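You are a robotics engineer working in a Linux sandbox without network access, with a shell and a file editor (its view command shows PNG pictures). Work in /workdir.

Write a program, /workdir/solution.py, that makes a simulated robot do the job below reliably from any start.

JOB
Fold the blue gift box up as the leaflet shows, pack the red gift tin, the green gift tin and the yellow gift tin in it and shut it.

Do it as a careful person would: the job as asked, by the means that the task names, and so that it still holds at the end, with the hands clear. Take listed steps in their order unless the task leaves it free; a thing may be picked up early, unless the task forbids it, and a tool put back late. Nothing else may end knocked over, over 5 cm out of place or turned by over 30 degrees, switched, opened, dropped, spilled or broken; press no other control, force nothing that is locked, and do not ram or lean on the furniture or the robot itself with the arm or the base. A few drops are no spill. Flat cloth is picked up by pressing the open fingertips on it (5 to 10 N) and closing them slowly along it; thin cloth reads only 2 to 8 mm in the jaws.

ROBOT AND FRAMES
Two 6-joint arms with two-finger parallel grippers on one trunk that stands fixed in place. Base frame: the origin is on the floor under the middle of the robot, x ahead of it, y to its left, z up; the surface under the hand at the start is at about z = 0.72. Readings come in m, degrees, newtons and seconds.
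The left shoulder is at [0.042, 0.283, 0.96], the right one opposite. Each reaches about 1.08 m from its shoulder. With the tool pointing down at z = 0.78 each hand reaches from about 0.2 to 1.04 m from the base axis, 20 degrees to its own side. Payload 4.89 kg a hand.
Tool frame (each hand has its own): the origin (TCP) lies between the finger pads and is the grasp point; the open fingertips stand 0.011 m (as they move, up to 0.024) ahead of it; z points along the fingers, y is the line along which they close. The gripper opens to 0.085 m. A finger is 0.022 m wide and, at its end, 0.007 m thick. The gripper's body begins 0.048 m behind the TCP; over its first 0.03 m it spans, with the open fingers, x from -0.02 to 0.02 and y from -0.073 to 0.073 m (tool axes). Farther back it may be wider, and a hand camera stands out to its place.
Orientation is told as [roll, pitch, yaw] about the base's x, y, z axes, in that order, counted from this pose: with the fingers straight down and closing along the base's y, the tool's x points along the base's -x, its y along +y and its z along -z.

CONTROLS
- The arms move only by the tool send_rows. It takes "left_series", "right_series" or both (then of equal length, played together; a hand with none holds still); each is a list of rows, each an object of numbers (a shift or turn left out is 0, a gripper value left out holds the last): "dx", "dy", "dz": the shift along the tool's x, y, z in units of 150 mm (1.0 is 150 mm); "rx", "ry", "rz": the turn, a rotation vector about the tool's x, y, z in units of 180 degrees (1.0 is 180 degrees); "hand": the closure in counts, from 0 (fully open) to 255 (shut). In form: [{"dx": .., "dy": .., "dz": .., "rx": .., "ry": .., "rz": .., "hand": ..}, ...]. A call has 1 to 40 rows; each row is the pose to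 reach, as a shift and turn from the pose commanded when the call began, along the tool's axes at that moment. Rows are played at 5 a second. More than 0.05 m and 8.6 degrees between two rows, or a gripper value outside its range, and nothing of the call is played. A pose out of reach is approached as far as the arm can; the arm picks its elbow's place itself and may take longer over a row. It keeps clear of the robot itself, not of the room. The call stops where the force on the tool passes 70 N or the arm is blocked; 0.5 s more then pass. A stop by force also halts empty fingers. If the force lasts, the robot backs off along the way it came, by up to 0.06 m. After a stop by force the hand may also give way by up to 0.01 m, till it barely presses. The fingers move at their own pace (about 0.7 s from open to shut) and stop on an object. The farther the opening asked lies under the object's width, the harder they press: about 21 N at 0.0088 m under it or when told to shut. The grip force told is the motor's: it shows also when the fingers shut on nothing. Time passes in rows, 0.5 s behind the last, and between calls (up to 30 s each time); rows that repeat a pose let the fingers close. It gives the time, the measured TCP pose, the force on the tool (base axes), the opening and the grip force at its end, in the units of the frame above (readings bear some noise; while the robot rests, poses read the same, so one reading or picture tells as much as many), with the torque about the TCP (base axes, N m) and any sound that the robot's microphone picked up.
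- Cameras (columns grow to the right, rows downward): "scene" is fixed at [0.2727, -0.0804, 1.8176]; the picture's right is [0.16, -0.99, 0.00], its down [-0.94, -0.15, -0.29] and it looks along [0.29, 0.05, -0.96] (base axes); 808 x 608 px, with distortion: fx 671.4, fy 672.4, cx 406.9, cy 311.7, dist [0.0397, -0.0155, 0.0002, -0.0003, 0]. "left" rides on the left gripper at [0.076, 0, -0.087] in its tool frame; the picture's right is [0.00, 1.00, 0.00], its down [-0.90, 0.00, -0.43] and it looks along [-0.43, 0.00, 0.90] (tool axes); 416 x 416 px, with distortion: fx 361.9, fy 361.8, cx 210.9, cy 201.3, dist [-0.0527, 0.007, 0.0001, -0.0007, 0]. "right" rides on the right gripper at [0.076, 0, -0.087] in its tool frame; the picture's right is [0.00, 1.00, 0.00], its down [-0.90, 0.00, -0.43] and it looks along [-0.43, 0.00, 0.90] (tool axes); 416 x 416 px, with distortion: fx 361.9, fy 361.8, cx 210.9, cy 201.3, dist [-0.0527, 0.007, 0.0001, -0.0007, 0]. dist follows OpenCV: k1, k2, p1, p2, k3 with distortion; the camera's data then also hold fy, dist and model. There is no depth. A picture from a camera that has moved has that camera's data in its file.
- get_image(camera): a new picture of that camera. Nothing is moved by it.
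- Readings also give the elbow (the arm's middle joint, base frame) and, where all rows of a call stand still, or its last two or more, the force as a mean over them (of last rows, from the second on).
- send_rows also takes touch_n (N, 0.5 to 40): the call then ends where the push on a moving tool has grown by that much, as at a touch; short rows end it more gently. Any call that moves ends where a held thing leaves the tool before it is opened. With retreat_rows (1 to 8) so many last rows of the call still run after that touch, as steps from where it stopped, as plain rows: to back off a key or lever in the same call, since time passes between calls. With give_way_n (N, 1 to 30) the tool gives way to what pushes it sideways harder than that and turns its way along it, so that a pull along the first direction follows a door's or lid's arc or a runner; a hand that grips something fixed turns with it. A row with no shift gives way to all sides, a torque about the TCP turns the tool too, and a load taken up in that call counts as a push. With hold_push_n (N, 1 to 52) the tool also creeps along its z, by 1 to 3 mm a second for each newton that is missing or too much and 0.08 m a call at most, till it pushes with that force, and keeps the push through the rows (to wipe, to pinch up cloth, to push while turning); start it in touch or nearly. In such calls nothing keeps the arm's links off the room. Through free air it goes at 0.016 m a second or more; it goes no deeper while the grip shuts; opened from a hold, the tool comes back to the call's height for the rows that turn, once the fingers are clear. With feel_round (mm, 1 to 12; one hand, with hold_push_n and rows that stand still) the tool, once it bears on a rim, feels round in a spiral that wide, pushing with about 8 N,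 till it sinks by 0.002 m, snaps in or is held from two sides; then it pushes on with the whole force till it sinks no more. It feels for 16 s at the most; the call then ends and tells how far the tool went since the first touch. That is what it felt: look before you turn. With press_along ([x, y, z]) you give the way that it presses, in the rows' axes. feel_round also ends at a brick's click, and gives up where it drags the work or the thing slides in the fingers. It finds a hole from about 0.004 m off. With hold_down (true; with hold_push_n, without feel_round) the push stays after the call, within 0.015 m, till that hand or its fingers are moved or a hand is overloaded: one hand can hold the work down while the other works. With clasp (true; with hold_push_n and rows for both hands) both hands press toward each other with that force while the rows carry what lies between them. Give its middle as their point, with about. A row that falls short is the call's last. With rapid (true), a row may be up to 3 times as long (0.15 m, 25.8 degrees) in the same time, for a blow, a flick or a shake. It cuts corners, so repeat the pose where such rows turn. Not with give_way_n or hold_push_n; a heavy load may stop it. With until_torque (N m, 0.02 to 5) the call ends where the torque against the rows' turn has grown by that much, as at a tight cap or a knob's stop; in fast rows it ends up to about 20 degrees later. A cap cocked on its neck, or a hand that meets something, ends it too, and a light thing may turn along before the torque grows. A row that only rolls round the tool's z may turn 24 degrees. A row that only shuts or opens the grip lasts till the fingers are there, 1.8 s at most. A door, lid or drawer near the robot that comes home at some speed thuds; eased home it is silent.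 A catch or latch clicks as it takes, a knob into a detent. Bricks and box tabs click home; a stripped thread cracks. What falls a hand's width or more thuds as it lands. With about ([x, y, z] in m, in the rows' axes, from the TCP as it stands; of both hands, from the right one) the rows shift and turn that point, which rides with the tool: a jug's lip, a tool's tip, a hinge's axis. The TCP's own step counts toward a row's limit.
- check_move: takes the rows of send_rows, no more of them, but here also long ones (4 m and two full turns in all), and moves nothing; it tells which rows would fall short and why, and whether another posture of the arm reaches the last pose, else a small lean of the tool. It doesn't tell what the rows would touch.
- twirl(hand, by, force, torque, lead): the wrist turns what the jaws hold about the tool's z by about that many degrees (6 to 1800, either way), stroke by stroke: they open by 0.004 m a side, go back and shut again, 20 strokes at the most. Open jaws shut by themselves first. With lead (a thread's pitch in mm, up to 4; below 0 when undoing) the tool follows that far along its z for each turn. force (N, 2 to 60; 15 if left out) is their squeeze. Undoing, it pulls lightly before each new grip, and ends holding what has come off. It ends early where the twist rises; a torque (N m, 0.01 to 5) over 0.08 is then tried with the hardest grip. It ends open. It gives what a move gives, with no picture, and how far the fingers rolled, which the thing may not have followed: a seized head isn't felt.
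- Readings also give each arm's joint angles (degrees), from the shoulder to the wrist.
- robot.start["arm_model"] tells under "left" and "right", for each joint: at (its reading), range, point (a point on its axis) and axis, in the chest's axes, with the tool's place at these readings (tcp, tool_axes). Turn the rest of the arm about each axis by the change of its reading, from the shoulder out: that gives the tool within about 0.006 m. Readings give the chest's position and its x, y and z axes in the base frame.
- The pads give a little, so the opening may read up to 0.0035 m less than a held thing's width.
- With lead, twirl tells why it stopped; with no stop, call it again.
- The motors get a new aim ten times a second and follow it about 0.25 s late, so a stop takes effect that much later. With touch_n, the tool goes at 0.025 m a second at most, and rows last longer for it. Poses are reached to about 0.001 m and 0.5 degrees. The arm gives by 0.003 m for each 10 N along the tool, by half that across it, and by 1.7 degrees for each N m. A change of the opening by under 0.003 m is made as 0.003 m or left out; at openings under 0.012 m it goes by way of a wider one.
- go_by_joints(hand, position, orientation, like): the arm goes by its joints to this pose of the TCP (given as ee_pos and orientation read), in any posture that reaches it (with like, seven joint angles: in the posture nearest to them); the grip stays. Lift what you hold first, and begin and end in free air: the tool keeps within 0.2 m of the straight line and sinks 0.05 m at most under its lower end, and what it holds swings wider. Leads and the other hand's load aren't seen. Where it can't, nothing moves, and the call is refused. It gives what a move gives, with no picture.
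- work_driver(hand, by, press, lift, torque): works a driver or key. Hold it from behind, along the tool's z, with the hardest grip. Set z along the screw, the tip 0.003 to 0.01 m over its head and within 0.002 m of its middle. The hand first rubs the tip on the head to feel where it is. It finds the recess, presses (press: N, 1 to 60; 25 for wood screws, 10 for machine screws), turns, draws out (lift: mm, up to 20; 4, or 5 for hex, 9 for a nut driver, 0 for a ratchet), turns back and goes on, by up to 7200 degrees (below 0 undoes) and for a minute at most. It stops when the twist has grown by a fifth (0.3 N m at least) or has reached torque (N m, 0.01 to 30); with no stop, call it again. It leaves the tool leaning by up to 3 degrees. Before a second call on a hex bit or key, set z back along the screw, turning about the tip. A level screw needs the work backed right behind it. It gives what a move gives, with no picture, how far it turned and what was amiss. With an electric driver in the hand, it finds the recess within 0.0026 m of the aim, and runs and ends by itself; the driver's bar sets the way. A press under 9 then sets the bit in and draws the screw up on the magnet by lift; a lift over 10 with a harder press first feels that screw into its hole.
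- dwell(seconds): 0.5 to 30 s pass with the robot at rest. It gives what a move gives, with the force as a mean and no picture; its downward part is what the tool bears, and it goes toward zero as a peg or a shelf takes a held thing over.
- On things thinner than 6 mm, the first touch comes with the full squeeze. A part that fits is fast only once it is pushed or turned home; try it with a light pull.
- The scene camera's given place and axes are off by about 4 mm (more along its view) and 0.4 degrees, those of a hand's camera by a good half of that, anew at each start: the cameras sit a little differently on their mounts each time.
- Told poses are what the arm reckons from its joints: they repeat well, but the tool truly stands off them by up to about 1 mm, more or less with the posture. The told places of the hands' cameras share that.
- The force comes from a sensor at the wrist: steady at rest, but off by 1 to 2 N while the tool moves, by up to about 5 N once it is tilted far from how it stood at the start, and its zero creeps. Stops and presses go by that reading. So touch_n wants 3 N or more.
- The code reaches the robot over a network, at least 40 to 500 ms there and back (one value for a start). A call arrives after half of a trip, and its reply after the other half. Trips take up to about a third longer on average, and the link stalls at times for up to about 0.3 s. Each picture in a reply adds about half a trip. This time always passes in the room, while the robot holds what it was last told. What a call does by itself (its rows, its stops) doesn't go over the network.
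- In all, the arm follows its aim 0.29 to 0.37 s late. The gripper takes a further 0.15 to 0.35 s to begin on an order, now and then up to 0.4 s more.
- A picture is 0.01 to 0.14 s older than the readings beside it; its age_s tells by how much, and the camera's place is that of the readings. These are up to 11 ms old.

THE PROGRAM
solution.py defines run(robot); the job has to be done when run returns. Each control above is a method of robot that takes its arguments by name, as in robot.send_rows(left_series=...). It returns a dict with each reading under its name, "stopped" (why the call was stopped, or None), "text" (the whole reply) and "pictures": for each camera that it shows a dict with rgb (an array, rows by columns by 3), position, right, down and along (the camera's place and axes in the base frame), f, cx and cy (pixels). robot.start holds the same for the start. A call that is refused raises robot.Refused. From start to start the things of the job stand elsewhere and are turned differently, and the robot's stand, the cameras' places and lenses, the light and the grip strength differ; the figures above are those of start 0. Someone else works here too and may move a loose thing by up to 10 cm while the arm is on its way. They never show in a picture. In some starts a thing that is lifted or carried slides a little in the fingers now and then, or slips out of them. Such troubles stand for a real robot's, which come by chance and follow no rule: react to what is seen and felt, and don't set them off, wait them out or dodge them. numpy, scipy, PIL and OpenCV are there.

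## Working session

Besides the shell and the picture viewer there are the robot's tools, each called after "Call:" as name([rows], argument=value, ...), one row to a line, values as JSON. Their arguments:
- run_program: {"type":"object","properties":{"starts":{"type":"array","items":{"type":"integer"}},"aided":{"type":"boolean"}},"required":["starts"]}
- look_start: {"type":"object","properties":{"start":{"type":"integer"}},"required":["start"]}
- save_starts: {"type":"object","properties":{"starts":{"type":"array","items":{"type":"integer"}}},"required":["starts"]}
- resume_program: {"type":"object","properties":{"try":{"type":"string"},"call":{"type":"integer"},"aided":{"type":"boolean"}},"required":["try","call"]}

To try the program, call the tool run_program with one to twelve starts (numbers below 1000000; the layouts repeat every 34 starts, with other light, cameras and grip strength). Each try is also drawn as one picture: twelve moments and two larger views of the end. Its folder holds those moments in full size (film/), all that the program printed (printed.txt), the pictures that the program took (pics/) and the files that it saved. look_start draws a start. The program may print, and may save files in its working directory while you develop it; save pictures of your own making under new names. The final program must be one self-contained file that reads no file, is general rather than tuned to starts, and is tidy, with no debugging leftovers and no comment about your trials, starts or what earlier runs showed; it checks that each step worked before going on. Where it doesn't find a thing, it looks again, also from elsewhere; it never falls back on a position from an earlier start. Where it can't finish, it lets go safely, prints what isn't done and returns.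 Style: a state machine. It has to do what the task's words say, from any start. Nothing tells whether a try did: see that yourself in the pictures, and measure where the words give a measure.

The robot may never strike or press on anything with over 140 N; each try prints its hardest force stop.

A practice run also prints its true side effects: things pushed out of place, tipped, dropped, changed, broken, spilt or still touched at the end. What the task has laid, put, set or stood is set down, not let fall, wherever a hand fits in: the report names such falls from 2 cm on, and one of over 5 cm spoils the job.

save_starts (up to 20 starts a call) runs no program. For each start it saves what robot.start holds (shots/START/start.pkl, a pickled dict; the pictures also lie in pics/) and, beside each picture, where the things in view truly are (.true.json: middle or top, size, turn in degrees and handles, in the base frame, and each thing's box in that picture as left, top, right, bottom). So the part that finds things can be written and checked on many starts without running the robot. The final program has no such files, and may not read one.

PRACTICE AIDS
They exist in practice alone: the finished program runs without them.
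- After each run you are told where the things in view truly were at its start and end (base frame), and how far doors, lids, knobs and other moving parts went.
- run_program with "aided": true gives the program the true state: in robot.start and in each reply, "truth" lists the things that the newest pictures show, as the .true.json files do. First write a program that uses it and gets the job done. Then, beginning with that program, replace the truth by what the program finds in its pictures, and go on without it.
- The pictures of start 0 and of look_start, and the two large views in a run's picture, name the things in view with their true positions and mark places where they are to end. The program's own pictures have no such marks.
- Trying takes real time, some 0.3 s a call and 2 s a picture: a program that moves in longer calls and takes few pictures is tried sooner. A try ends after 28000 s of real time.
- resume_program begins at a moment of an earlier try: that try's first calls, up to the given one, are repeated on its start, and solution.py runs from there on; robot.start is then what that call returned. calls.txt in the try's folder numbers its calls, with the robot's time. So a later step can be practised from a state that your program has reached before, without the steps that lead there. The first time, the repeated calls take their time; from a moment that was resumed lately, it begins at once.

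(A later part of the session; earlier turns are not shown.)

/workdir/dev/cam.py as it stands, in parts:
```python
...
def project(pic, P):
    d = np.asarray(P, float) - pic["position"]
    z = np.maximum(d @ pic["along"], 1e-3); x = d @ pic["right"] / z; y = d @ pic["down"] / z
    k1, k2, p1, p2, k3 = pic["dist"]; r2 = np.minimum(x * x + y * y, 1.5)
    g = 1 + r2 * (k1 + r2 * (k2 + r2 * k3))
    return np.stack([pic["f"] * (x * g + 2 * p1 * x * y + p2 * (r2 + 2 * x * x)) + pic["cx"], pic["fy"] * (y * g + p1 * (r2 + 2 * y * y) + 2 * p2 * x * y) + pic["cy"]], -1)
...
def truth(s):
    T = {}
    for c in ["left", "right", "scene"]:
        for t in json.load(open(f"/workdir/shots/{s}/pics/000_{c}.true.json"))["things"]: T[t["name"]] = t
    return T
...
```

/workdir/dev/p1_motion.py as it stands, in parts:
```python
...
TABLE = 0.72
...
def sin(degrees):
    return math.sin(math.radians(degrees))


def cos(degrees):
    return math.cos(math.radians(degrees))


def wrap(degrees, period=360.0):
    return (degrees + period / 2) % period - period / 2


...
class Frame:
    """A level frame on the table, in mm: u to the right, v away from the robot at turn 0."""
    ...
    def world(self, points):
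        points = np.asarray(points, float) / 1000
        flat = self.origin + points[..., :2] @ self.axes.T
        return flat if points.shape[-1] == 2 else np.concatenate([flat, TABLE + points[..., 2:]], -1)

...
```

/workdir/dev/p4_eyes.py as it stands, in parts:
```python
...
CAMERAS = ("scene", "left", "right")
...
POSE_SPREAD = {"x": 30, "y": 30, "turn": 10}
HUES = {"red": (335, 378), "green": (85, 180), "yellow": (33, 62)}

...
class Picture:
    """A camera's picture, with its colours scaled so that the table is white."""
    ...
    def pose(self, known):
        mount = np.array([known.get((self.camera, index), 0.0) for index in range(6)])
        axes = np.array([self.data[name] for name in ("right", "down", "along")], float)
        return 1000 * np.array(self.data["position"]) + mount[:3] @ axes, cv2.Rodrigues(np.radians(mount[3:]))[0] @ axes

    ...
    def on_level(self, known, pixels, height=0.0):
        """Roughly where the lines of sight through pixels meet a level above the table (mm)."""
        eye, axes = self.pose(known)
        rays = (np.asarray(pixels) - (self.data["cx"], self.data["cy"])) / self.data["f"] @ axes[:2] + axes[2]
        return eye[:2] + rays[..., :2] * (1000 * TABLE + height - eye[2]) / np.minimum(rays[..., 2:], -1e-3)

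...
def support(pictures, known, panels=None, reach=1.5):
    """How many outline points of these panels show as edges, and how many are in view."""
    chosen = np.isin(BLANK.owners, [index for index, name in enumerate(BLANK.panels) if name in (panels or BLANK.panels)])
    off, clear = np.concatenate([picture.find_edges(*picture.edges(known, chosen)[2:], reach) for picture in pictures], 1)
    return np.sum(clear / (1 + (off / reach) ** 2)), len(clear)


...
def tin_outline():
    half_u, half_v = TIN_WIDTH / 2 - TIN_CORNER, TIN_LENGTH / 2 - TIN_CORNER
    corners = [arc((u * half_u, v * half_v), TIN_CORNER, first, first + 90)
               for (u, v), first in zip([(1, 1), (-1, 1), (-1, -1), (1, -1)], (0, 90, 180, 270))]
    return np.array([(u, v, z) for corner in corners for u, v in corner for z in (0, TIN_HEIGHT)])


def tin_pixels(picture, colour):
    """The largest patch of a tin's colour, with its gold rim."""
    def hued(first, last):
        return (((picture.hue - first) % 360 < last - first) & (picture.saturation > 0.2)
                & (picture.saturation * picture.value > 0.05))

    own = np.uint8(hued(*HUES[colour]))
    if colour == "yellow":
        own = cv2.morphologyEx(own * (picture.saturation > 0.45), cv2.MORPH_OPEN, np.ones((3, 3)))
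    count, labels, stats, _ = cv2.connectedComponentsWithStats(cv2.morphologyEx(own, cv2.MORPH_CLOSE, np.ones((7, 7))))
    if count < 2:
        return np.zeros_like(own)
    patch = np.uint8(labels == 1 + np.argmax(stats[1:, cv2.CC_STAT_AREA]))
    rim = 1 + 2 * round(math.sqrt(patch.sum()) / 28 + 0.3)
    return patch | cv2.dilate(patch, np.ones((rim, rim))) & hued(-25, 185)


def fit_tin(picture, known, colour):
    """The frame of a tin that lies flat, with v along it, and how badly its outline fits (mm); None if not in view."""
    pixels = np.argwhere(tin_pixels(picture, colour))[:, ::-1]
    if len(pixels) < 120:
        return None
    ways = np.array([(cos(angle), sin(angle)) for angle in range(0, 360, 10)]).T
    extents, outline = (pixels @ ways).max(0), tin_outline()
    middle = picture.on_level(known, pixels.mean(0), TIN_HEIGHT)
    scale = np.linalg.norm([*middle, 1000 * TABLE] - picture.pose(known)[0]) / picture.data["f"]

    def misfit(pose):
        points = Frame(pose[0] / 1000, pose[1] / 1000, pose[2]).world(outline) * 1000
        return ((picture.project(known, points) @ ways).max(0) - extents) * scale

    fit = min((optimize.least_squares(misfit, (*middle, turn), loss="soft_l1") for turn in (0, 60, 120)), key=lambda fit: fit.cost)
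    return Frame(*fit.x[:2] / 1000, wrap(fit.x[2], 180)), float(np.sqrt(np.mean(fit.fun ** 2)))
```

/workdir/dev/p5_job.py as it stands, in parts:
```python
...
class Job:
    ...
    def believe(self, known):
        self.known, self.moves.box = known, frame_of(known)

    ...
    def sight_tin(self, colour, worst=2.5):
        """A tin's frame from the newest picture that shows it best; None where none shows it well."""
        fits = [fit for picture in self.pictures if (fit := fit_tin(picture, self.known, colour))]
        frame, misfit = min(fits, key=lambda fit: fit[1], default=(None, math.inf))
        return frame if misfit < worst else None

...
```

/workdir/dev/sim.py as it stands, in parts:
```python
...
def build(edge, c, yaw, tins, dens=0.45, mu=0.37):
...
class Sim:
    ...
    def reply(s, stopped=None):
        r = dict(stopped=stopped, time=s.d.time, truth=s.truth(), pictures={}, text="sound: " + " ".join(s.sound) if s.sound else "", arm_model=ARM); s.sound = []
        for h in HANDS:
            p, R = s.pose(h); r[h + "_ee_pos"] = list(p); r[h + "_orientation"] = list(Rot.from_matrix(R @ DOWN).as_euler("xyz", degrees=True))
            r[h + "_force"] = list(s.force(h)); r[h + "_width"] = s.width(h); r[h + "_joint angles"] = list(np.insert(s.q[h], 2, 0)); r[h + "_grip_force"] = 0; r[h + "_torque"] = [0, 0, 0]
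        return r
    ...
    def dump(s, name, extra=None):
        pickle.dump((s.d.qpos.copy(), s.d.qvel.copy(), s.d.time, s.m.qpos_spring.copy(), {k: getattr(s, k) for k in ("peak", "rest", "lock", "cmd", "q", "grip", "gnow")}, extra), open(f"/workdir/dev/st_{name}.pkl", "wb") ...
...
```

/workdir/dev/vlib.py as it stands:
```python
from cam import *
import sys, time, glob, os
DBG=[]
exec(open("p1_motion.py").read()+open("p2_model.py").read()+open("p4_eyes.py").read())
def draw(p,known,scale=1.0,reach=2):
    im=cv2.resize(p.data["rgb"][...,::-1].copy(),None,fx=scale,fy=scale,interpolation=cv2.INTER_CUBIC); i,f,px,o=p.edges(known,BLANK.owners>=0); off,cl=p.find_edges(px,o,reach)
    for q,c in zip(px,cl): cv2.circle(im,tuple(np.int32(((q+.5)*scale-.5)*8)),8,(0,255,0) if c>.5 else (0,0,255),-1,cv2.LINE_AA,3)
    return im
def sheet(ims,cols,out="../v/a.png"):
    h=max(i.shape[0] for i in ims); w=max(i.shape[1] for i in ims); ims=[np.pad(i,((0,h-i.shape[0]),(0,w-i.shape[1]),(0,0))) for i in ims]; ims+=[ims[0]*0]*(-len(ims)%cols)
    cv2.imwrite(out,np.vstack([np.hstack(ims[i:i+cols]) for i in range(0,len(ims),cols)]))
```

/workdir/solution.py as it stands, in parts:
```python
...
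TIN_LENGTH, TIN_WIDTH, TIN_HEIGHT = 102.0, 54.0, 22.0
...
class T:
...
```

```bash
cd /workdir/dev; for st in 17 24; do timeout 550 python3 t8.py $st shut > /tmp/a$st.txt 2>&1 & done; wait; for st in 17 24; do cut -c1-300 /tmp/a$st.txt; done
```

```text
edge 0.4 box [0.621, 0.07, 0.721] 6.0 {'red': (0.573, -0.383, -55.0), 'green': (0.687, -0.215, 40.0), 'yellow': (0.502, 0.418, -43.0)}
>> survey 2s
>> clear_tins 3s
[ 20s] x=621 y=70 yaw=-84 lock= | r:pad>green=43.6
>> clear_tins 20s
>> slide 20s
[follow 34s] x=426 y=1 yaw=-90 | 
>> calibrate 34s
[follow 45s]  | 
>> raise_back 45s
[follow 75s] bw=41 lid=-2 llw=11 x=427 | l:linkp>llw=0.9 l:couplerp>llw=1.7 l:back>llw=1.0 l:back>lid=0.9 l:pad>lid=1.2
   near {'room': (19, 'right:w2', 'bar', 54.9)}
>> raise_back 75s
>> fold_back 75s
[follow 104s] bw=86 lid=0 lbe=-44 rbe=-44 x=423 yaw=-89 | r:pad>row=19.6 l:couplerp>llw=0.8 l:back>llw=1.0 l:elbowp>llw=0.5 l:back>lid=0.9 l:pad>lid=3.9 l:pad>bw=42.8
>> fold_front 104s
[follow 134s] fw=84 lfe=-43 rfe=-43 | l:pad>fw=43.7
   near {'room': (0, 'left:block', 'bar', 116.1), 'arms': (37, 'left:couplerp', 'right:couplerp', 122.8)}
>> fold_ears 134s
[follow 196s] bw=85 lfe=77 rfe=77 lbe=76 rbe=76 | l:back>lfe=1.3 l:pad>lfe=0.6 l:back>lbe=0.6 l:pad>lbe=0.6 r:back>rfe=1.0 r:pad>rfe=0.6 r:back>rbe=0.7 r:pad>rbe=0.8
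   joints left [[-22, -31, 122, 116, 47, -70], [21, 44, 161, 221, 75, 17]]
   joints right [[-21, -31, 120, 116, 47, -71], [21, 44, 160, 219, 75, 16]]
>> fold_ears 196s
>> fold_side 196s
[follow 258s] fw=85 bw=86 rfe=89 rbe=89 row=90 rwt=90 riw=90 y=2 lock=r | r:pad>riw=91.6 r:back>rfe=2.8 r:pad>rwt=6.7 r:pad>row=25.5 l:pad>lfe=11.7 l:pad>lbe=13.2 l:couplerp>llw=0.8 r:palm>rwt=43.6
   near {'table': (0, 'right:linkn', 'table', 203.7), 'arms': (36, 'left:w3', 'right:w3', 214.7), 'room': (-9, 'right:w2', 'bar', 249.1)}
   joints right [[-37, -32, 108, 112, 33, -54], [39, 54, 157, 238, 120, 44]]
>> fold_side 258s
[follow 311s] fw=86 lfe=89 lbe=89 low=90 lwt=90 liw=90 y=1 lock=lr | l:pad>liw=79.6 l:pad>lwt=3.9 l:pad>low=30.7 l:palm>lwt=42.2
   near {'table': (0, 'left:linkp', 'table', 266.2), 'arms': (36, 'left:w3', 'right:w3', 276.8), 'room': (-11, 'left:w2', 'bar', 301.6)}
   joints left [[-38, -32, 108, 112, 33, -53], [39, 54, 158, 237, 120, 45]]
>> pack 311s
>> slide 311s
[follow 323s] fw=85 bw=87 x=495 y=0 yaw=-90 | 
>> pack 323s
[follow 344s]  | r:pad>red=43.6
>> pack 344s
[follow 364s]  | r:pad>green=43.6
>> pack 364s
[follow 393s]  | l:pad>yellow=43.6
>> fold_wings 393s
[follow 434s] bw=85 llw=89 rlw=88 x=492 | l:pad>tf=64.6 r:pad>rlw=2.7 r:pad>tf=62.4 l:pad>llw=2.7
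>> fold_wings 434s
>> fold_flap 434s
[follow 461s] bw=86 lid=-36 tf=70 x=493 | r:pad>tf=50.8
end {'name': 'blue gift box', 'centre': [np.float64(0.4928), np.float64(0.0001), np.float64(0.7208)], 'yaw': -89.9, 'tilt': 0.0} [('red gift tin', array([-74.,   5.])), ('green gift tin', array([74.,  5.])), ('yellow gift tin', array([-0.,  4.]))] 69.02400612831116
edge 0.6000000000000001 box [0.707, -0.136, 0.721] 0.0 {'red': (0.678, -0.33, -171.0), 'green': (0.951, -0.482, 57.0), 'yellow': (0.797, 0.245, 170.0)}
>> survey 2s
>> clear_tins 3s
[ 19s] x=707 y=-136 yaw=-90 lock= | r:pad>red=43.6
>> clear_tins 19s
[ 35s]  | l:pad>yellow=43.6
>> clear_tins 35s
>> slide 35s
[follow 48s] x=625 y=-2 | 
>> calibrate 48s
[follow 58s]  | 
>> raise_back 58s
[follow 89s] bw=41 lid=-2 llw=11 x=626 | l:linkp>llw=0.9 l:couplerp>llw=2.3 l:back>llw=0.9 l:back>lid=0.9 l:pad>lid=1.1
>> raise_back 89s
>> fold_back 89s
[follow 118s] bw=86 lid=0 lbe=-44 rbe=-44 x=623 yaw=-89 | r:pad>row=19.7 l:couplerp>llw=0.7 l:back>llw=1.0 l:elbowp>llw=1.0 l:back>lid=1.0 l:pad>lid=3.6 l:pad>bw=42.8
>> fold_front 118s
[follow 148s] fw=84 lfe=-43 rfe=-43 | l:pad>fw=43.7
   near {'arms': (37, 'left:couplerp', 'right:couplerp', 136.6)}
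>> fold_ears 148s
[follow 210s] lfe=77 rfe=77 lbe=76 rbe=76 | l:back>lfe=0.5 l:pad>lfe=0.6 l:back>lbe=0.7 l:pad>lbe=0.8 r:back>rfe=0.5 r:pad>rfe=0.8 r:back>rbe=0.7 r:pad>rbe=0.8
>> fold_ears 210s
>> fold_side 210s
[follow 272s] fw=85 bw=87 rfe=89 rbe=89 row=90 rwt=90 riw=90 y=-1 lock=r | r:pad>riw=92.3 r:back>rfe=1.1 r:pad>rwt=6.1 r:pad>row=25.4 l:pad>lfe=10.8 l:pad>lbe=14.4 l:couplerp>llw=0.7 r:palm>rwt=45.8
   near {'table': (0, 'right:couplern', 'table', 217.7), 'arms': (36, 'left:w3', 'right:w3', 228.5)}
>> fold_side 272s
[follow 325s] fw=86 bw=86 lfe=89 lbe=89 low=90 lwt=90 liw=90 y=-2 lock=lr | l:pad>liw=77.2 l:back>lfe=1.1 l:pad>lwt=10.1 l:pad>low=23.7 l:palm>lwt=45.5
   near {'table': (0, 'left:linkp', 'table', 279.4), 'arms': (36, 'left:w3', 'right:w3', 290.6)}
>> pack 325s
>> slide 325s
[follow 337s] bw=87 x=696 y=0 yaw=-90 | 
>> slide 337s
[follow 348s] fw=85 x=691 | 
>> pack 348s
[follow 368s]  | r:pad>red=43.6
>> pack 368s
[follow 389s]  | r:pad>green=43.6
>> pack 389s
[follow 417s]  | l:pad>yellow=43.6
>> fold_wings 417s
[follow 459s] bw=86 llw=88 rlw=88 x=688 | l:pad>tf=54.5 r:pad>rlw=2.6 r:pad>tf=55.3 l:pad>llw=3.4
>> fold_wings 459s
>> fold_flap 459s
[follow 486s] lid=-36 tf=70 x=689 | r:pad>tf=52.4
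end {'name': 'blue gift box', 'centre': [np.float64(0.6891), np.float64(0.0001), np.float64(0.7208)], 'yaw': -90.1, 'tilt': 0.0} [('red gift tin', array([-73.,   5.])), ('green gift tin', array([74.,  6.])), ('yellow gift tin', array([0., 4.]))] 74.04721856117249
```

```bash
cd /workdir/dev; cat > x2.py <<'EOF'


# ======== development harness
import pickle as _pickle, time as _time
_KEY = {"front wall": "front", "back wall": "back", "lid": "lid", "tuck flap": "flap"}
for _s in ("left", "right"):
    _KEY.update({f"{_s} front ear": f"{_s} front ear", f"{_s} back ear": f"{_s} back ear", f"{_s} lid wing": f"{_s} wing",
                 f"{_s} outer wall": f"{_s} outer", f"{_s} wall top": f"{_s} top", f"{_s} inner wall": f"{_s} inner"})
def _ab(n): return n if " " not in n else "".join(w[0] for w in n.split())
class _End(Exception): pass
class _Spy:
    def __init__(s, robot):
        s._r, s.start, s.Refused, s.T, s.calls, s.t, s.most = robot, robot.start, robot.Refused, {}, 0, 0, 0
        s.take(robot.start)
    def take(s, rep):
        t = rep.get("truth") or []
        s.T.update({x["name"]: x for x in (t["things"] if isinstance(t, dict) else t)})
    def __getattr__(s, name):
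        def call(**kw):
            rep = getattr(s._r, name)(**kw); s.calls += 1; s.t = rep.get("time", s.t)
            if name == "get_image": s.take(rep)
            else:
                s.most = max(s.most, *(np.linalg.norm(rep.get(h + "_force", 0)) for h in ("left", "right")))
                odd = [l for l in rep["text"].splitlines() if re.search("short|thud|click|slip|reach|clear of|crack|sound", l)]
                if rep["stopped"] or odd: print(f"    #{s.calls} t={s.t:.0f} stop={rep['stopped']} {[l[:200] for l in odd]}")
            if s.t > TIME_LIMIT: raise _End("time")
            return rep
        return call
    def box(s):
        b = s.T.get("blue gift box")
        k = {_KEY[n[14:]]: t["now"] for n, t in s.T.items() if n[14:] in _KEY and "now" in t}
        return {**k, "x": b["centre"][0] * 1000, "y": b["centre"][1] * 1000, "turn": wrap(b["yaw"] + 90)} if b else k
    def tin(s, c):
        t = s.T.get(c + " gift tin")
        return t and (t["centre"], t["yaw"], t.get("tilt"))
_LOG = []
def _pack(pictures):
    return [(p.camera, {**{k: v for k, v in p.data.items() if k != "rgb"}, "png": cv2.imencode(".png", p.data["rgb"])[1]}) for p in pictures]
_Job = Job
class Job(_Job):
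    def __getattribute__(s, name):
        return object.__getattribute__(s, name)
    def look(s, pose=None, cameras=CAMERAS):
        s.robot.T = {}
        pictures = super().look(pose, cameras)
        s.entry = dict(call=s.robot.calls, t=s.robot.t, known=dict(s.known), truth=s.robot.T, pictures=_pack(pictures), state=s.now,
                       table=s.moves.table and (*s.moves.table.origin, s.moves.table.turn), args=getattr(s, "args", None), locked=list(s.locked), packed=list(s.packed),
                       ways={k: v.copy() for k, v in s.arms.way.items()}, reply={k: v for k, v in s.arms.reply.items() if k.startswith(("left_", "right_"))})
        with open(f"look_{len(_LOG):03d}.pkl", "wb") as f: _pickle.dump(s.entry, f)
        _LOG.append(0)
        return pictures
    def compare(s, tag, t0):
        true = s.robot.box(); err = {k: wrap(s.known[k] - v) for k, v in true.items()}
        bad = {k: e for k, e in err.items() if abs(e) > (2.5 if k in "xy" else 1 if k == "turn" else 8)}
        old = getattr(s, "old", {}); s.old = {**old, **true}
        if true:
            found, in_view = support(s.pictures, s.known)
            print(f"  L{len(_LOG) - 1} {tag} {_time.process_time() - t0:.0f}s sup {found:.0f}/{in_view} err", *[f"{err.get(k, 99):.1f}" for k in POSE_SPREAD], "|",
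                  *[f"{_ab(k)}={v:.0f}" for k, v in true.items() if abs(v - old.get(k, 0)) > 2.5], *(["| MISS"] + [f"{_ab(k)}{e:+.0f}" for k, e in bad.items()] if bad else []))
        if CORRECT and any(abs(e) > (6 if k in "xy" else 3 if k == "turn" else 12) for k, e in err.items()):
            s.believe({**s.known, **true})
    def follow(s, *args):
        t0 = _time.process_time(); s.args = args
        try: super().follow(*args)
        finally: s.args = None
        s.compare("follow", t0)
    def survey(s):
        t0 = _time.process_time(); state = super().survey()
        if s.moves.box: s.compare("survey", t0); print("  table", s.moves.table.origin.round(4), round(s.moves.table.turn, 1))
        return state
    def sight_tin(s, colour, *args):
        tin = super().sight_tin(colour, *args); true = s.robot.tin(colour)
        print(f"  L{len(_LOG) - 1} {colour}", true, "err", tin and true and (((tin.origin - true[0][:2]) * 1000).round(1).tolist(), round(wrap(tin.turn - true[1], 180), 1)))
        return tin
    def run(s):
        s.now = "survey"
        for name in STATES:
            def wrapper(f=getattr(s, name), name=name):
                s.now = name
                if name == STOP_AT: raise _End(name)
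                print(f"> {name} #{s.robot.calls} t={s.robot.t:.0f} F={s.robot.most:.0f}"); s.robot.most = 0
                return f()
            wrapper.__name__ = name; setattr(s, name, wrapper)
        try: super().run()
        except _End as e: print("END", e, s.robot.t)
        print("cpu", round(_time.process_time()))
def run(robot):
    Job(_Spy(robot)).run()
STATES = "survey clear_tins slide calibrate raise_back fold_back fold_front fold_ears fold_side pack fold_wings fold_flap shut".split()
EOF
cat > build.sh <<'EOF'
#!/bin/bash
# build.sh            -> plain solution ; build.sh STOP TIME CORRECT -> with harness
cd /workdir/dev; cat p1_motion.py p2_model.py p3_fold.py p4_eyes.py p5_job.py > ../solution.py
if [ -n "$1" ]; then cat x2.py >> ../solution.py; echo "STOP_AT, TIME_LIMIT, CORRECT = '$1', $2, $3" >> ../solution.py; fi
python3 -m py_compile ../solution.py && wc -l ../solution.py
EOF
chmod +x build.sh; ./build.sh raise_back 250 True
cat > t9.py <<'EOF'
import cam, sys, os, json
os.makedirs("/tmp/t9",exist_ok=True); st=int(sys.argv[1]); s=cam.start(st); T=list(cam.truth(st).values()); os.chdir("/tmp/t9")
exec(open("/workdir/solution.py").read())
class R:
    class Refused(Exception): pass
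    start={**s,"truth":T}; t=0
    def send_rows(s_,**k): s_.t+=4; return {**s_.start,"text":"","stopped":None,"time":s_.t,"left_width":.054,"right_width":.054}
    def get_image(s_,camera): return {**s_.start,"time":s_.t}
TIME_LIMIT=60
run(R())
EOF
python3 t9.py 31 2>&1 | cut -c1-200
```

```text
1314 ../solution.py
> survey #0 t=0 F=0
  L1 survey 4s sup 512/616 err 0.3 -0.1 -0.6 | x=694 y=19 turn=3
  table [0.5504 0.    ] -0.2
> clear_tins #5 t=4 F=0
  L1 red ([0.671, -0.384, 0.731], 179.0, 0) err ([-0.3, -0.4], np.float64(0.5))
  L1 green ([0.825, -0.295, 0.731], -81.0, 0) err None
  L2 green ([0.825, -0.295, 0.731], -81.0, 0) err None
  L3 green ([0.825, -0.295, 0.731], -81.0, 0) err None
  L4 green ([0.825, -0.295, 0.731], -81.0, 0) err None
  L5 green ([0.825, -0.295, 0.731], -81.0, 0) err None
clear_tins: the green tin is not to be seen
> clear_tins #25 t=36 F=0
  L6 red ([0.671, -0.384, 0.731], 179.0, 0) err ([-0.3, -0.4], np.float64(0.5))
  L6 green ([0.825, -0.295, 0.731], -81.0, 0) err None
  L7 green ([0.825, -0.295, 0.731], -81.0, 0) err None
  L8 green ([0.825, -0.295, 0.731], -81.0, 0) err None
  L9 green ([0.825, -0.295, 0.731], -81.0, 0) err None
  L10 green ([0.825, -0.295, 0.731], -81.0, 0) err None
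clear_tins: the green tin is not to be seen
END time 64
cpu 7
```

```bash
cd /workdir/dev; cat > v4.py <<'EOF'
from vlib import *
ims=[]
for st in range(34):
    s=start(st); T=truth(st); row=[]
    for colour in ("red","green","yellow"):
        t=T[colour+" gift tin"]; out=[]
        for c in CAMERAS:
            p=Picture(c,s["pictures"][c]); q=p.project({},np.array(t["centre"])*1000)
            f=fit_tin(p,{},colour); inside=(0<q[0]<p.blue.shape[1] and 0<q[1]<p.blue.shape[0])
            if f and (inside or f[1]<2.5): out.append(f"{c[0]}{f[1]:.1f}/{np.linalg.norm(f[0].origin-t['centre'][:2])*1000:.0f}")
            elif inside: out.append(c[0]+"-")
            if colour==sys.argv[1] and c=="scene" and inside:
                m=tin_pixels(p,colour); x,y=np.int32(q); im=np.pad(p.data["rgb"][...,::-1],((50,50),(50,50),(0,0)))[y:y+100,x:x+100]; mm=np.pad(m,50)[y:y+100,x:x+100]
                im=cv2.resize(im,None,fx=2,fy=2,interpolation=0); cs,_=cv2.findContours(cv2.resize(mm,None,fx=2,fy=2,interpolation=0),cv2.RETR_LIST,1); cv2.drawContours(im,cs,-1,(255,0,255),1); cv2.putText(im,f"{st} {out[-1]}",(2,14),0,.5,(0,0,0),1); ims.append(im)
        row.append(" ".join(out).ljust(22))
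    print(st,*row)
sheet(ims,7)
EOF
python3 v4.py green
```

```text
0 s0.9/2 r7.8/11         s16.5/6 r7.2/4         s0.8/3 l0.9/2         
1 s0.5/11 r1.3/2         s2.4/13 r5.5/5         s0.5/9 l39.2/13       
2 s1.3/10 r1.0/3         s13.1/8 r34.1/95       s11.3/5 l0.5/2        
3 s21.6/33 r0.4/2        s2.8/5                 s7.4/3 l0.4/2         
4 s0.8/1 r0.5/2          s4.5/2 r2.5/3          s1.0/7 l20.0/19       
5 s0.5/6 r1.8/2          s9.1/12 r0.7/1         s0.7/5 l0.5/1         
6 s0.7/6 r1.7/5          s26.8/12 r1.9/2        s4.7/5 l3.8/4         
7 s0.7/8 r0.6/2          s2.7/8 r18.1/21        s8.8/6 l0.5/1         
8 s3.2/4 r0.4/4          s2.8/6 r1.8/7          s0.5/10 l0.3/4        
9 s6.7/7 r0.7/2          s18.8/8 r0.5/2         s0.7/7 l11.1/5        
10 s20.2/12 r0.6/1        s16.7/26 r1.1/2        s1.4/8 l0.6/3         
11 s5.3/5 r0.7/2          s8.2/15 r18.6/8        s0.6/6 l0.8/6         
12 s1.5/6                 s3.8/6 r3.6/5          s1.3/11               
13 s16.4/26 r0.5/1        s2.8/1 r2.2/1          s8.1/5 l3.8/4         
14 s3.4/8 r0.6/1          s2.7/7 r35.7/9         s13.7/27 l1.0/3       
15 s0.4/2 r0.5/4          s3.5/5 r20.0/4         s0.5/2 l0.7/2         
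16 s0.7/4 r21.0/21        s16.9/15 r4.3/1        s0.5/9                
17 s0.5/8 r0.6/2          s2.6/12 r4.7/3         s1.0/14 l21.5/33      
18 s0.5/1 r0.6/4          s2.6/0 r1.9/5          s10.1/11 l0.8/3       
19 s0.6/5 r0.5/2          s2.9/5 r13.0/1         s16.5/37              
20 s0.5/3 r0.7/4          s1.9/3 r1.1/4          s8.3/7 l1.7/3         
21 s8.7/15 r0.6/4         s23.1/39 r14.7/6       s22.2/20 l0.4/4       
22 s0.9/6 r0.5/6          s17.3/15 r2.5/7        s1.1/4                
23 s1.9/7 r0.8/3          s2.2/9 r18.5/13        s0.4/11 l0.9/4        
24 s0.6/6 r1.1/2          s2.6/6 r3.2/2          s5.8/9 l0.8/2         
25 s2.1/9 r0.5/3          s3.4/11 r38.2/13       s27.7/59 l26.6/6      
26 s0.6/5 r0.5/1          s1.8/5 r2.2/4          s3.8/2 l1.2/4         
27 s1.0/5 r0.5/2          s9.4/6 r37.5/13        s7.0/21 l0.4/1        
28 s0.7/10 r0.5/4         s2.8/9 r10.8/6         s1.3/4 l3.0/5         
29 s- r0.3/3              s2.5/8 r2.5/1          s20.3/17              
30 s0.5/4 r0.5/1          s19.9/16 r2.1/2        s13.6/19 l3.6/4       
31 s0.7/4 r2.5/3          s2.7/4 r3.5/5          s0.5/4 l7.6/5         
32 s0.5/3 r0.4/3          s2.5/5 r-              s0.8/7 l0.4/4         
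33 s1.5/11 r0.9/2         s5.9/12 r2.6/2         s20.4/37 l3.8/5       
```

View /workdir/v/a.png

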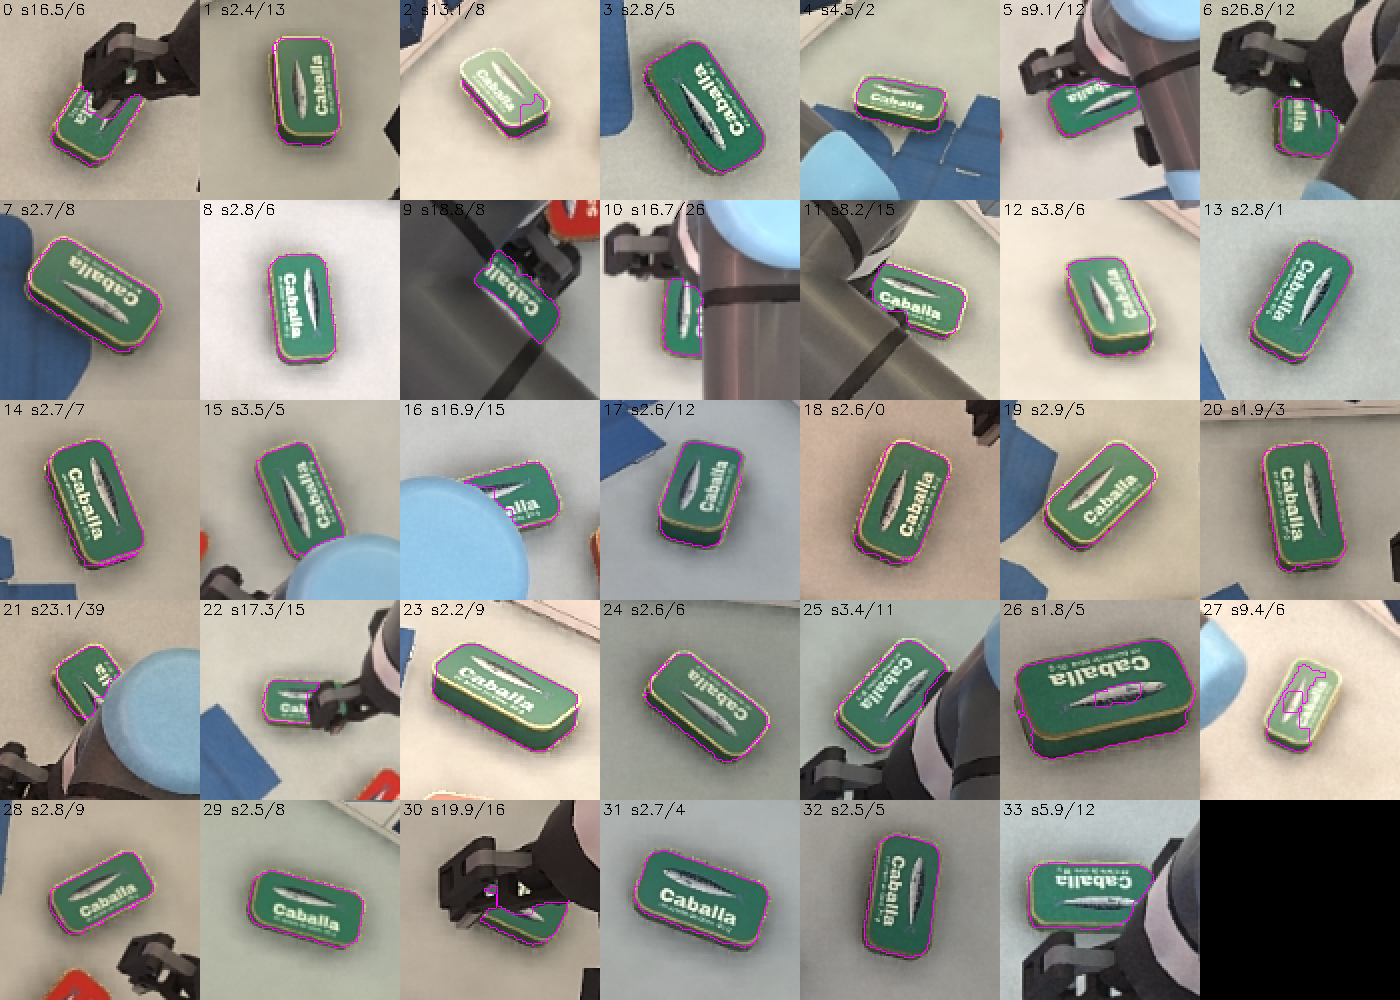

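```bash
cd /workdir/dev; python3 - <<'EOF'
s=open("p4_eyes.py").read()
a=s.index("def tin_pixels"); 
s=s[:a]+'''def tin_pixels(picture, colour):
    """The largest patch of a tin's colour, with its glare and its gold rim."""
    def hued(first, last, saturation):
        return np.uint8(((picture.hue - first) % 360 < last - first) & (picture.saturation > saturation)
                        & (picture.saturation * picture.value > 0.04))

    first, last, faint, strong = TIN_COLOURS[colour]
    own = hued(first, last, faint)
    if colour == "yellow":
        own = cv2.morphologyEx(own, cv2.MORPH_OPEN, np.ones((3, 3)))
    labels = cv2.connectedComponents(cv2.morphologyEx(own, cv2.MORPH_CLOSE, np.ones((5, 5))))[1]
    patch = np.uint8(labels == 1 + np.argmax([*np.bincount(labels[hued(first, last, strong) > 0])[1:], 0.5]))
    rim = 1 + 2 * round(math.sqrt(patch.sum()) / 28 + 0.3)
    return patch | cv2.dilate(patch, np.ones((rim, rim))) & hued(-25, 185, 0.2)


def fit_tin(picture, known, colour):
    """The frame of a tin that lies flat, with v along it, and how badly its outline fits (mm); None if not in view."""
    pixels = np.argwhere(tin_pixels(picture, colour))[:, ::-1]
    if len(pixels) < 120:
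        return None
    ways = np.array([(cos(angle), sin(angle)) for angle in range(0, 360, 10)]).T
    extents, outline = (pixels @ ways).max(0), tin_outline()
    middle = picture.on_level(known, pixels.mean(0), TIN_HEIGHT)
    scale = np.linalg.norm([*middle, 1000 * TABLE] - picture.pose(known)[0]) / picture.data["f"]

    def misfit(pose):
        points = Frame(pose[0] / 1000, pose[1] / 1000, pose[2]).world(outline) * 1000
        excess = ((picture.project(known, points) @ ways).max(0) - extents) * scale
        return excess - np.clip(np.median(excess), 0, 3)            # the rim may be missing from the patch

    fit = min((optimize.least_squares(misfit, (*middle, turn), loss="soft_l1") for turn in (0, 60, 120)),
              key=lambda fit: fit.cost)
    return Frame(*fit.x[:2] / 1000, wrap(fit.x[2], 180)), float(np.sqrt(np.mean(fit.fun ** 2)))
'''
s=s.replace('''HUES = {"red": (335, 378), "green": (85, 180), "yellow": (33, 62)}''','''# First and last hue, and the saturation that all of a tin's patch has and that its core has.
TIN_COLOURS = {"red": (335, 378, 0.2, 0.35), "green": (66, 180, 0.11, 0.22), "yellow": (33, 62, 0.4, 0.5)}''')
open("p4_eyes.py","w").write(s)
EOF
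python3 v4.py green
```

```text
0 s0.6/2 r6.0/7          s10.8/12 r0.5/4        s0.7/3 l0.7/3         
1 s0.5/11 r0.5/2         s0.6/14 r1.8/6         s0.5/9 l33.6/10       
2 s1.1/9 r0.6/3          s1.2/9 r0.5/4          s8.1/5 l0.4/2         
3 s18.1/31 r0.3/2        s0.5/5                 s5.2/3 l0.4/2         
4 s0.5/1 r0.4/2          s1.0/3 r0.8/1          s1.0/7 l17.0/23       
5 s0.5/6 r1.7/2          s4.8/10 r0.4/1         s0.7/5 l0.5/1         
6 s0.7/6 r0.7/5          s16.1/10 r0.8/3        s3.1/5 l2.6/5         
7 s0.5/8 r0.6/2          s0.7/8 r13.9/21        s6.3/8 l0.5/1         
8 s2.2/3 r0.3/4          s0.8/6 r0.4/7          s0.5/10 l0.3/4        
9 s5.2/3 r0.7/2          s13.7/16 r0.4/2        s0.7/7 l4.1/9         
10 s18.3/14 r0.3/1        s11.8/19 r0.4/2        s1.4/8 l0.6/3         
11 s3.2/4 r0.7/2          s3.1/16 r0.8/1         s0.6/6 l0.5/6         
12 s0.3/6                 s0.7/6 r0.6/3          s0.8/11               
13 s12.9/25 r0.4/1        s0.5/1 r0.5/2          s5.4/8 l2.1/6         
14 s2.5/9 r0.6/1          s0.5/7 r0.5/3          s11.4/24 l0.6/3       
15 s0.4/2 r0.4/4          s1.1/4 r0.5/3          s0.5/2 l0.6/2         
16 s0.6/4 r16.6/23        s11.6/15 r0.6/2        s0.5/9                
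17 s0.5/8 r0.4/2          s0.4/10 r0.8/3         s0.8/15 l18.3/31      
18 s0.4/1 r0.5/4          s0.8/1 r0.5/4          s6.4/11 l0.7/3        
19 s0.6/5 r0.4/2          s0.8/6 r0.8/3          s12.8/33              
20 s0.5/3 r0.7/4          s0.6/4 r0.6/4          s6.0/7 l1.2/4         
21 s5.8/18 r0.5/4         s16.3/32 r0.5/5        s19.5/33 l0.4/4       
22 s0.9/6 r0.4/6          s5.6/1 r0.6/8          s1.1/4                
23 s0.7/6 r0.4/3          s0.5/9 r0.8/6          s0.4/11 l0.8/4        
24 s0.5/6 r0.5/3          s0.9/5 r0.5/2          s4.3/8 l0.8/2         
25 s0.5/8 r0.4/2          s0.9/10 r0.5/1         s24.1/57 l19.1/8      
26 s0.3/5 r0.5/1          s0.4/4 r0.6/3          s1.2/2 l0.6/4         
27 s0.7/5 r0.4/2          s0.8/6 r0.8/1          s4.6/16 l0.3/1        
28 s0.7/10 r0.5/4         s0.8/10 r0.7/5         s1.3/4 l1.3/6         
29 s- r0.3/3              s0.5/8 r0.5/1          s15.6/23              
30 s0.5/4 r0.5/1          s17.4/26 r0.9/1        s11.3/18 l3.2/4       
31 s0.5/4 r1.7/4          s0.5/4 r0.3/5          s0.5/4 l5.4/7         
32 s0.5/3 r0.4/3          s0.5/4 r-              s0.8/7 l0.4/4         
33 s1.2/11 r0.5/2         s3.3/12 r0.5/2         s14.8/25 l2.8/6       
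```

View /workdir/v/a.png

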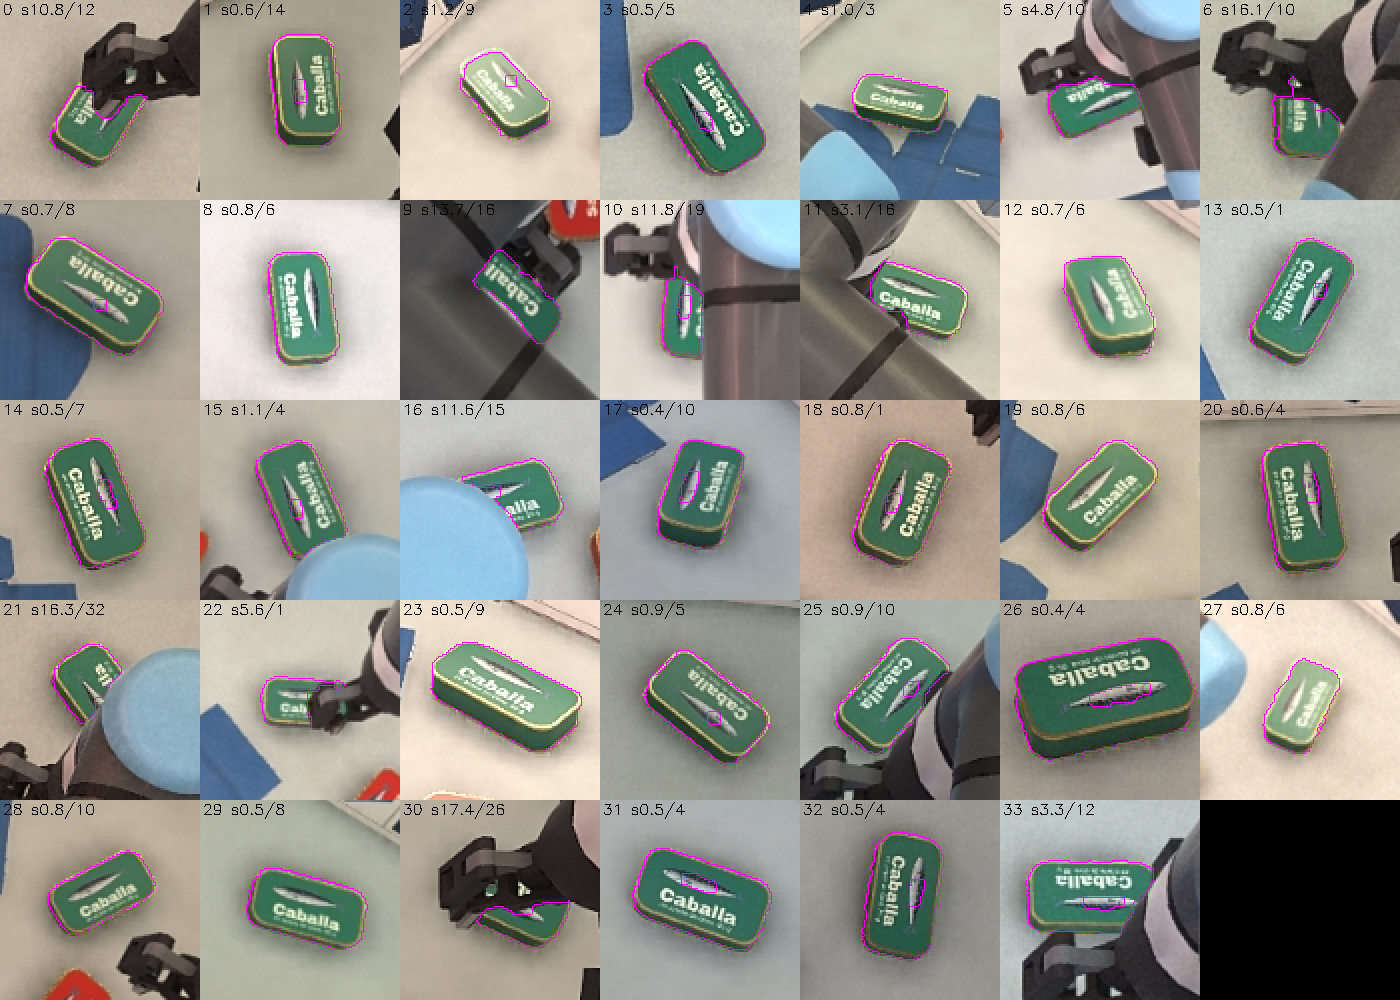

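```bash
cd /workdir/dev; python3 - <<'EOF'
s=open("p4_eyes.py").read()
s=s.replace('''def tin_pixels(picture, colour):
    """The largest patch of a tin's colour, with its glare and its gold rim."""''','''def tin_patches(picture, colour):
    """The pixels of the largest patches of a tin's colour, with their glare and their gold rim."""''')
s=s.replace('''    patch = np.uint8(labels == 1 + np.argmax([*np.bincount(labels[hued(first, last, strong) > 0])[1:], 0.5]))
    rim = 1 + 2 * round(math.sqrt(patch.sum()) / 28 + 0.3)
    return patch | cv2.dilate(patch, np.ones((rim, rim))) & hued(-25, 185, 0.2)
''','''    for label, count in collections.Counter(labels[hued(first, last, strong) * labels > 0]).most_common(3):
        patch = np.uint8(labels == label)
        rim = 1 + 2 * round(math.sqrt(patch.sum()) / 28 + 0.3)
        if count > 40 and patch.sum() > 120:
            yield np.argwhere(patch | cv2.dilate(patch, np.ones((rim, rim))) & hued(-25, 185, 0.2))[:, ::-1]
''')
s=s.replace('''def fit_tin(picture, known, colour):
    """The frame of a tin that lies flat, with v along it, and how badly its outline fits (mm); None if not in view."""
    pixels = np.argwhere(tin_pixels(picture, colour))[:, ::-1]
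    if len(pixels) < 120:
        return None
''','''def fit_tin(picture, known, pixels):
    """The frame of the flat-lying tin that these pixels show, with v along it, and how badly its outline fits (mm)."""
''')
open("p4_eyes.py","w").write(s)
s=open("p5_job.py").read()
s=s.replace('''        fits = [fit for picture in self.pictures if (fit := fit_tin(picture, self.known, colour))]
''','''        fits = [fit_tin(picture, self.known, patch) for picture in self.pictures for patch in tin_patches(picture, colour)]
''')
open("p5_job.py","w").write(s)
EOF
./build.sh raise_back 220 True; python3 t9.py 31 2>&1 | cut -c1-200
```

```text
1315 ../solution.py
> survey #0 t=0 F=0
  L1 survey 3s sup 512/616 err 0.3 -0.1 -0.6 | x=694 y=19 turn=3
  table [0.5504 0.    ] -0.2
> clear_tins #5 t=4 F=0
  L1 red ([0.671, -0.384, 0.731], 179.0, 0) err ([-0.4, -0.4], np.float64(0.6))
  L1 green ([0.825, -0.295, 0.731], -81.0, 0) err ([0.2, -2.0], np.float64(-0.1))
  L1 yellow ([0.856, 0.404, 0.731], 53.0, 0) err ([2.1, 0.4], np.float64(-0.6))
> slide #5 t=4 F=0
  L2 follow 1s sup 512/616 err 0.3 -0.1 -0.6 |
> slide #10 t=12 F=0
  L3 follow 1s sup 512/616 err 0.3 -0.1 -0.6 |
> slide #15 t=20 F=0
  L4 follow 1s sup 512/616 err 0.3 -0.1 -0.6 |
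> slide #20 t=28 F=0
  L5 follow 1s sup 512/616 err 0.3 -0.1 -0.6 |
> slide #25 t=36 F=0
  L6 follow 1s sup 512/616 err 0.3 -0.1 -0.6 |
> slide #30 t=44 F=0
  L7 follow 1s sup 512/616 err 0.3 -0.1 -0.6 |
> slide #35 t=52 F=0
  L8 follow 1s sup 512/616 err 0.3 -0.1 -0.6 |
> slide #40 t=60 F=0
END time 64
cpu 10
```

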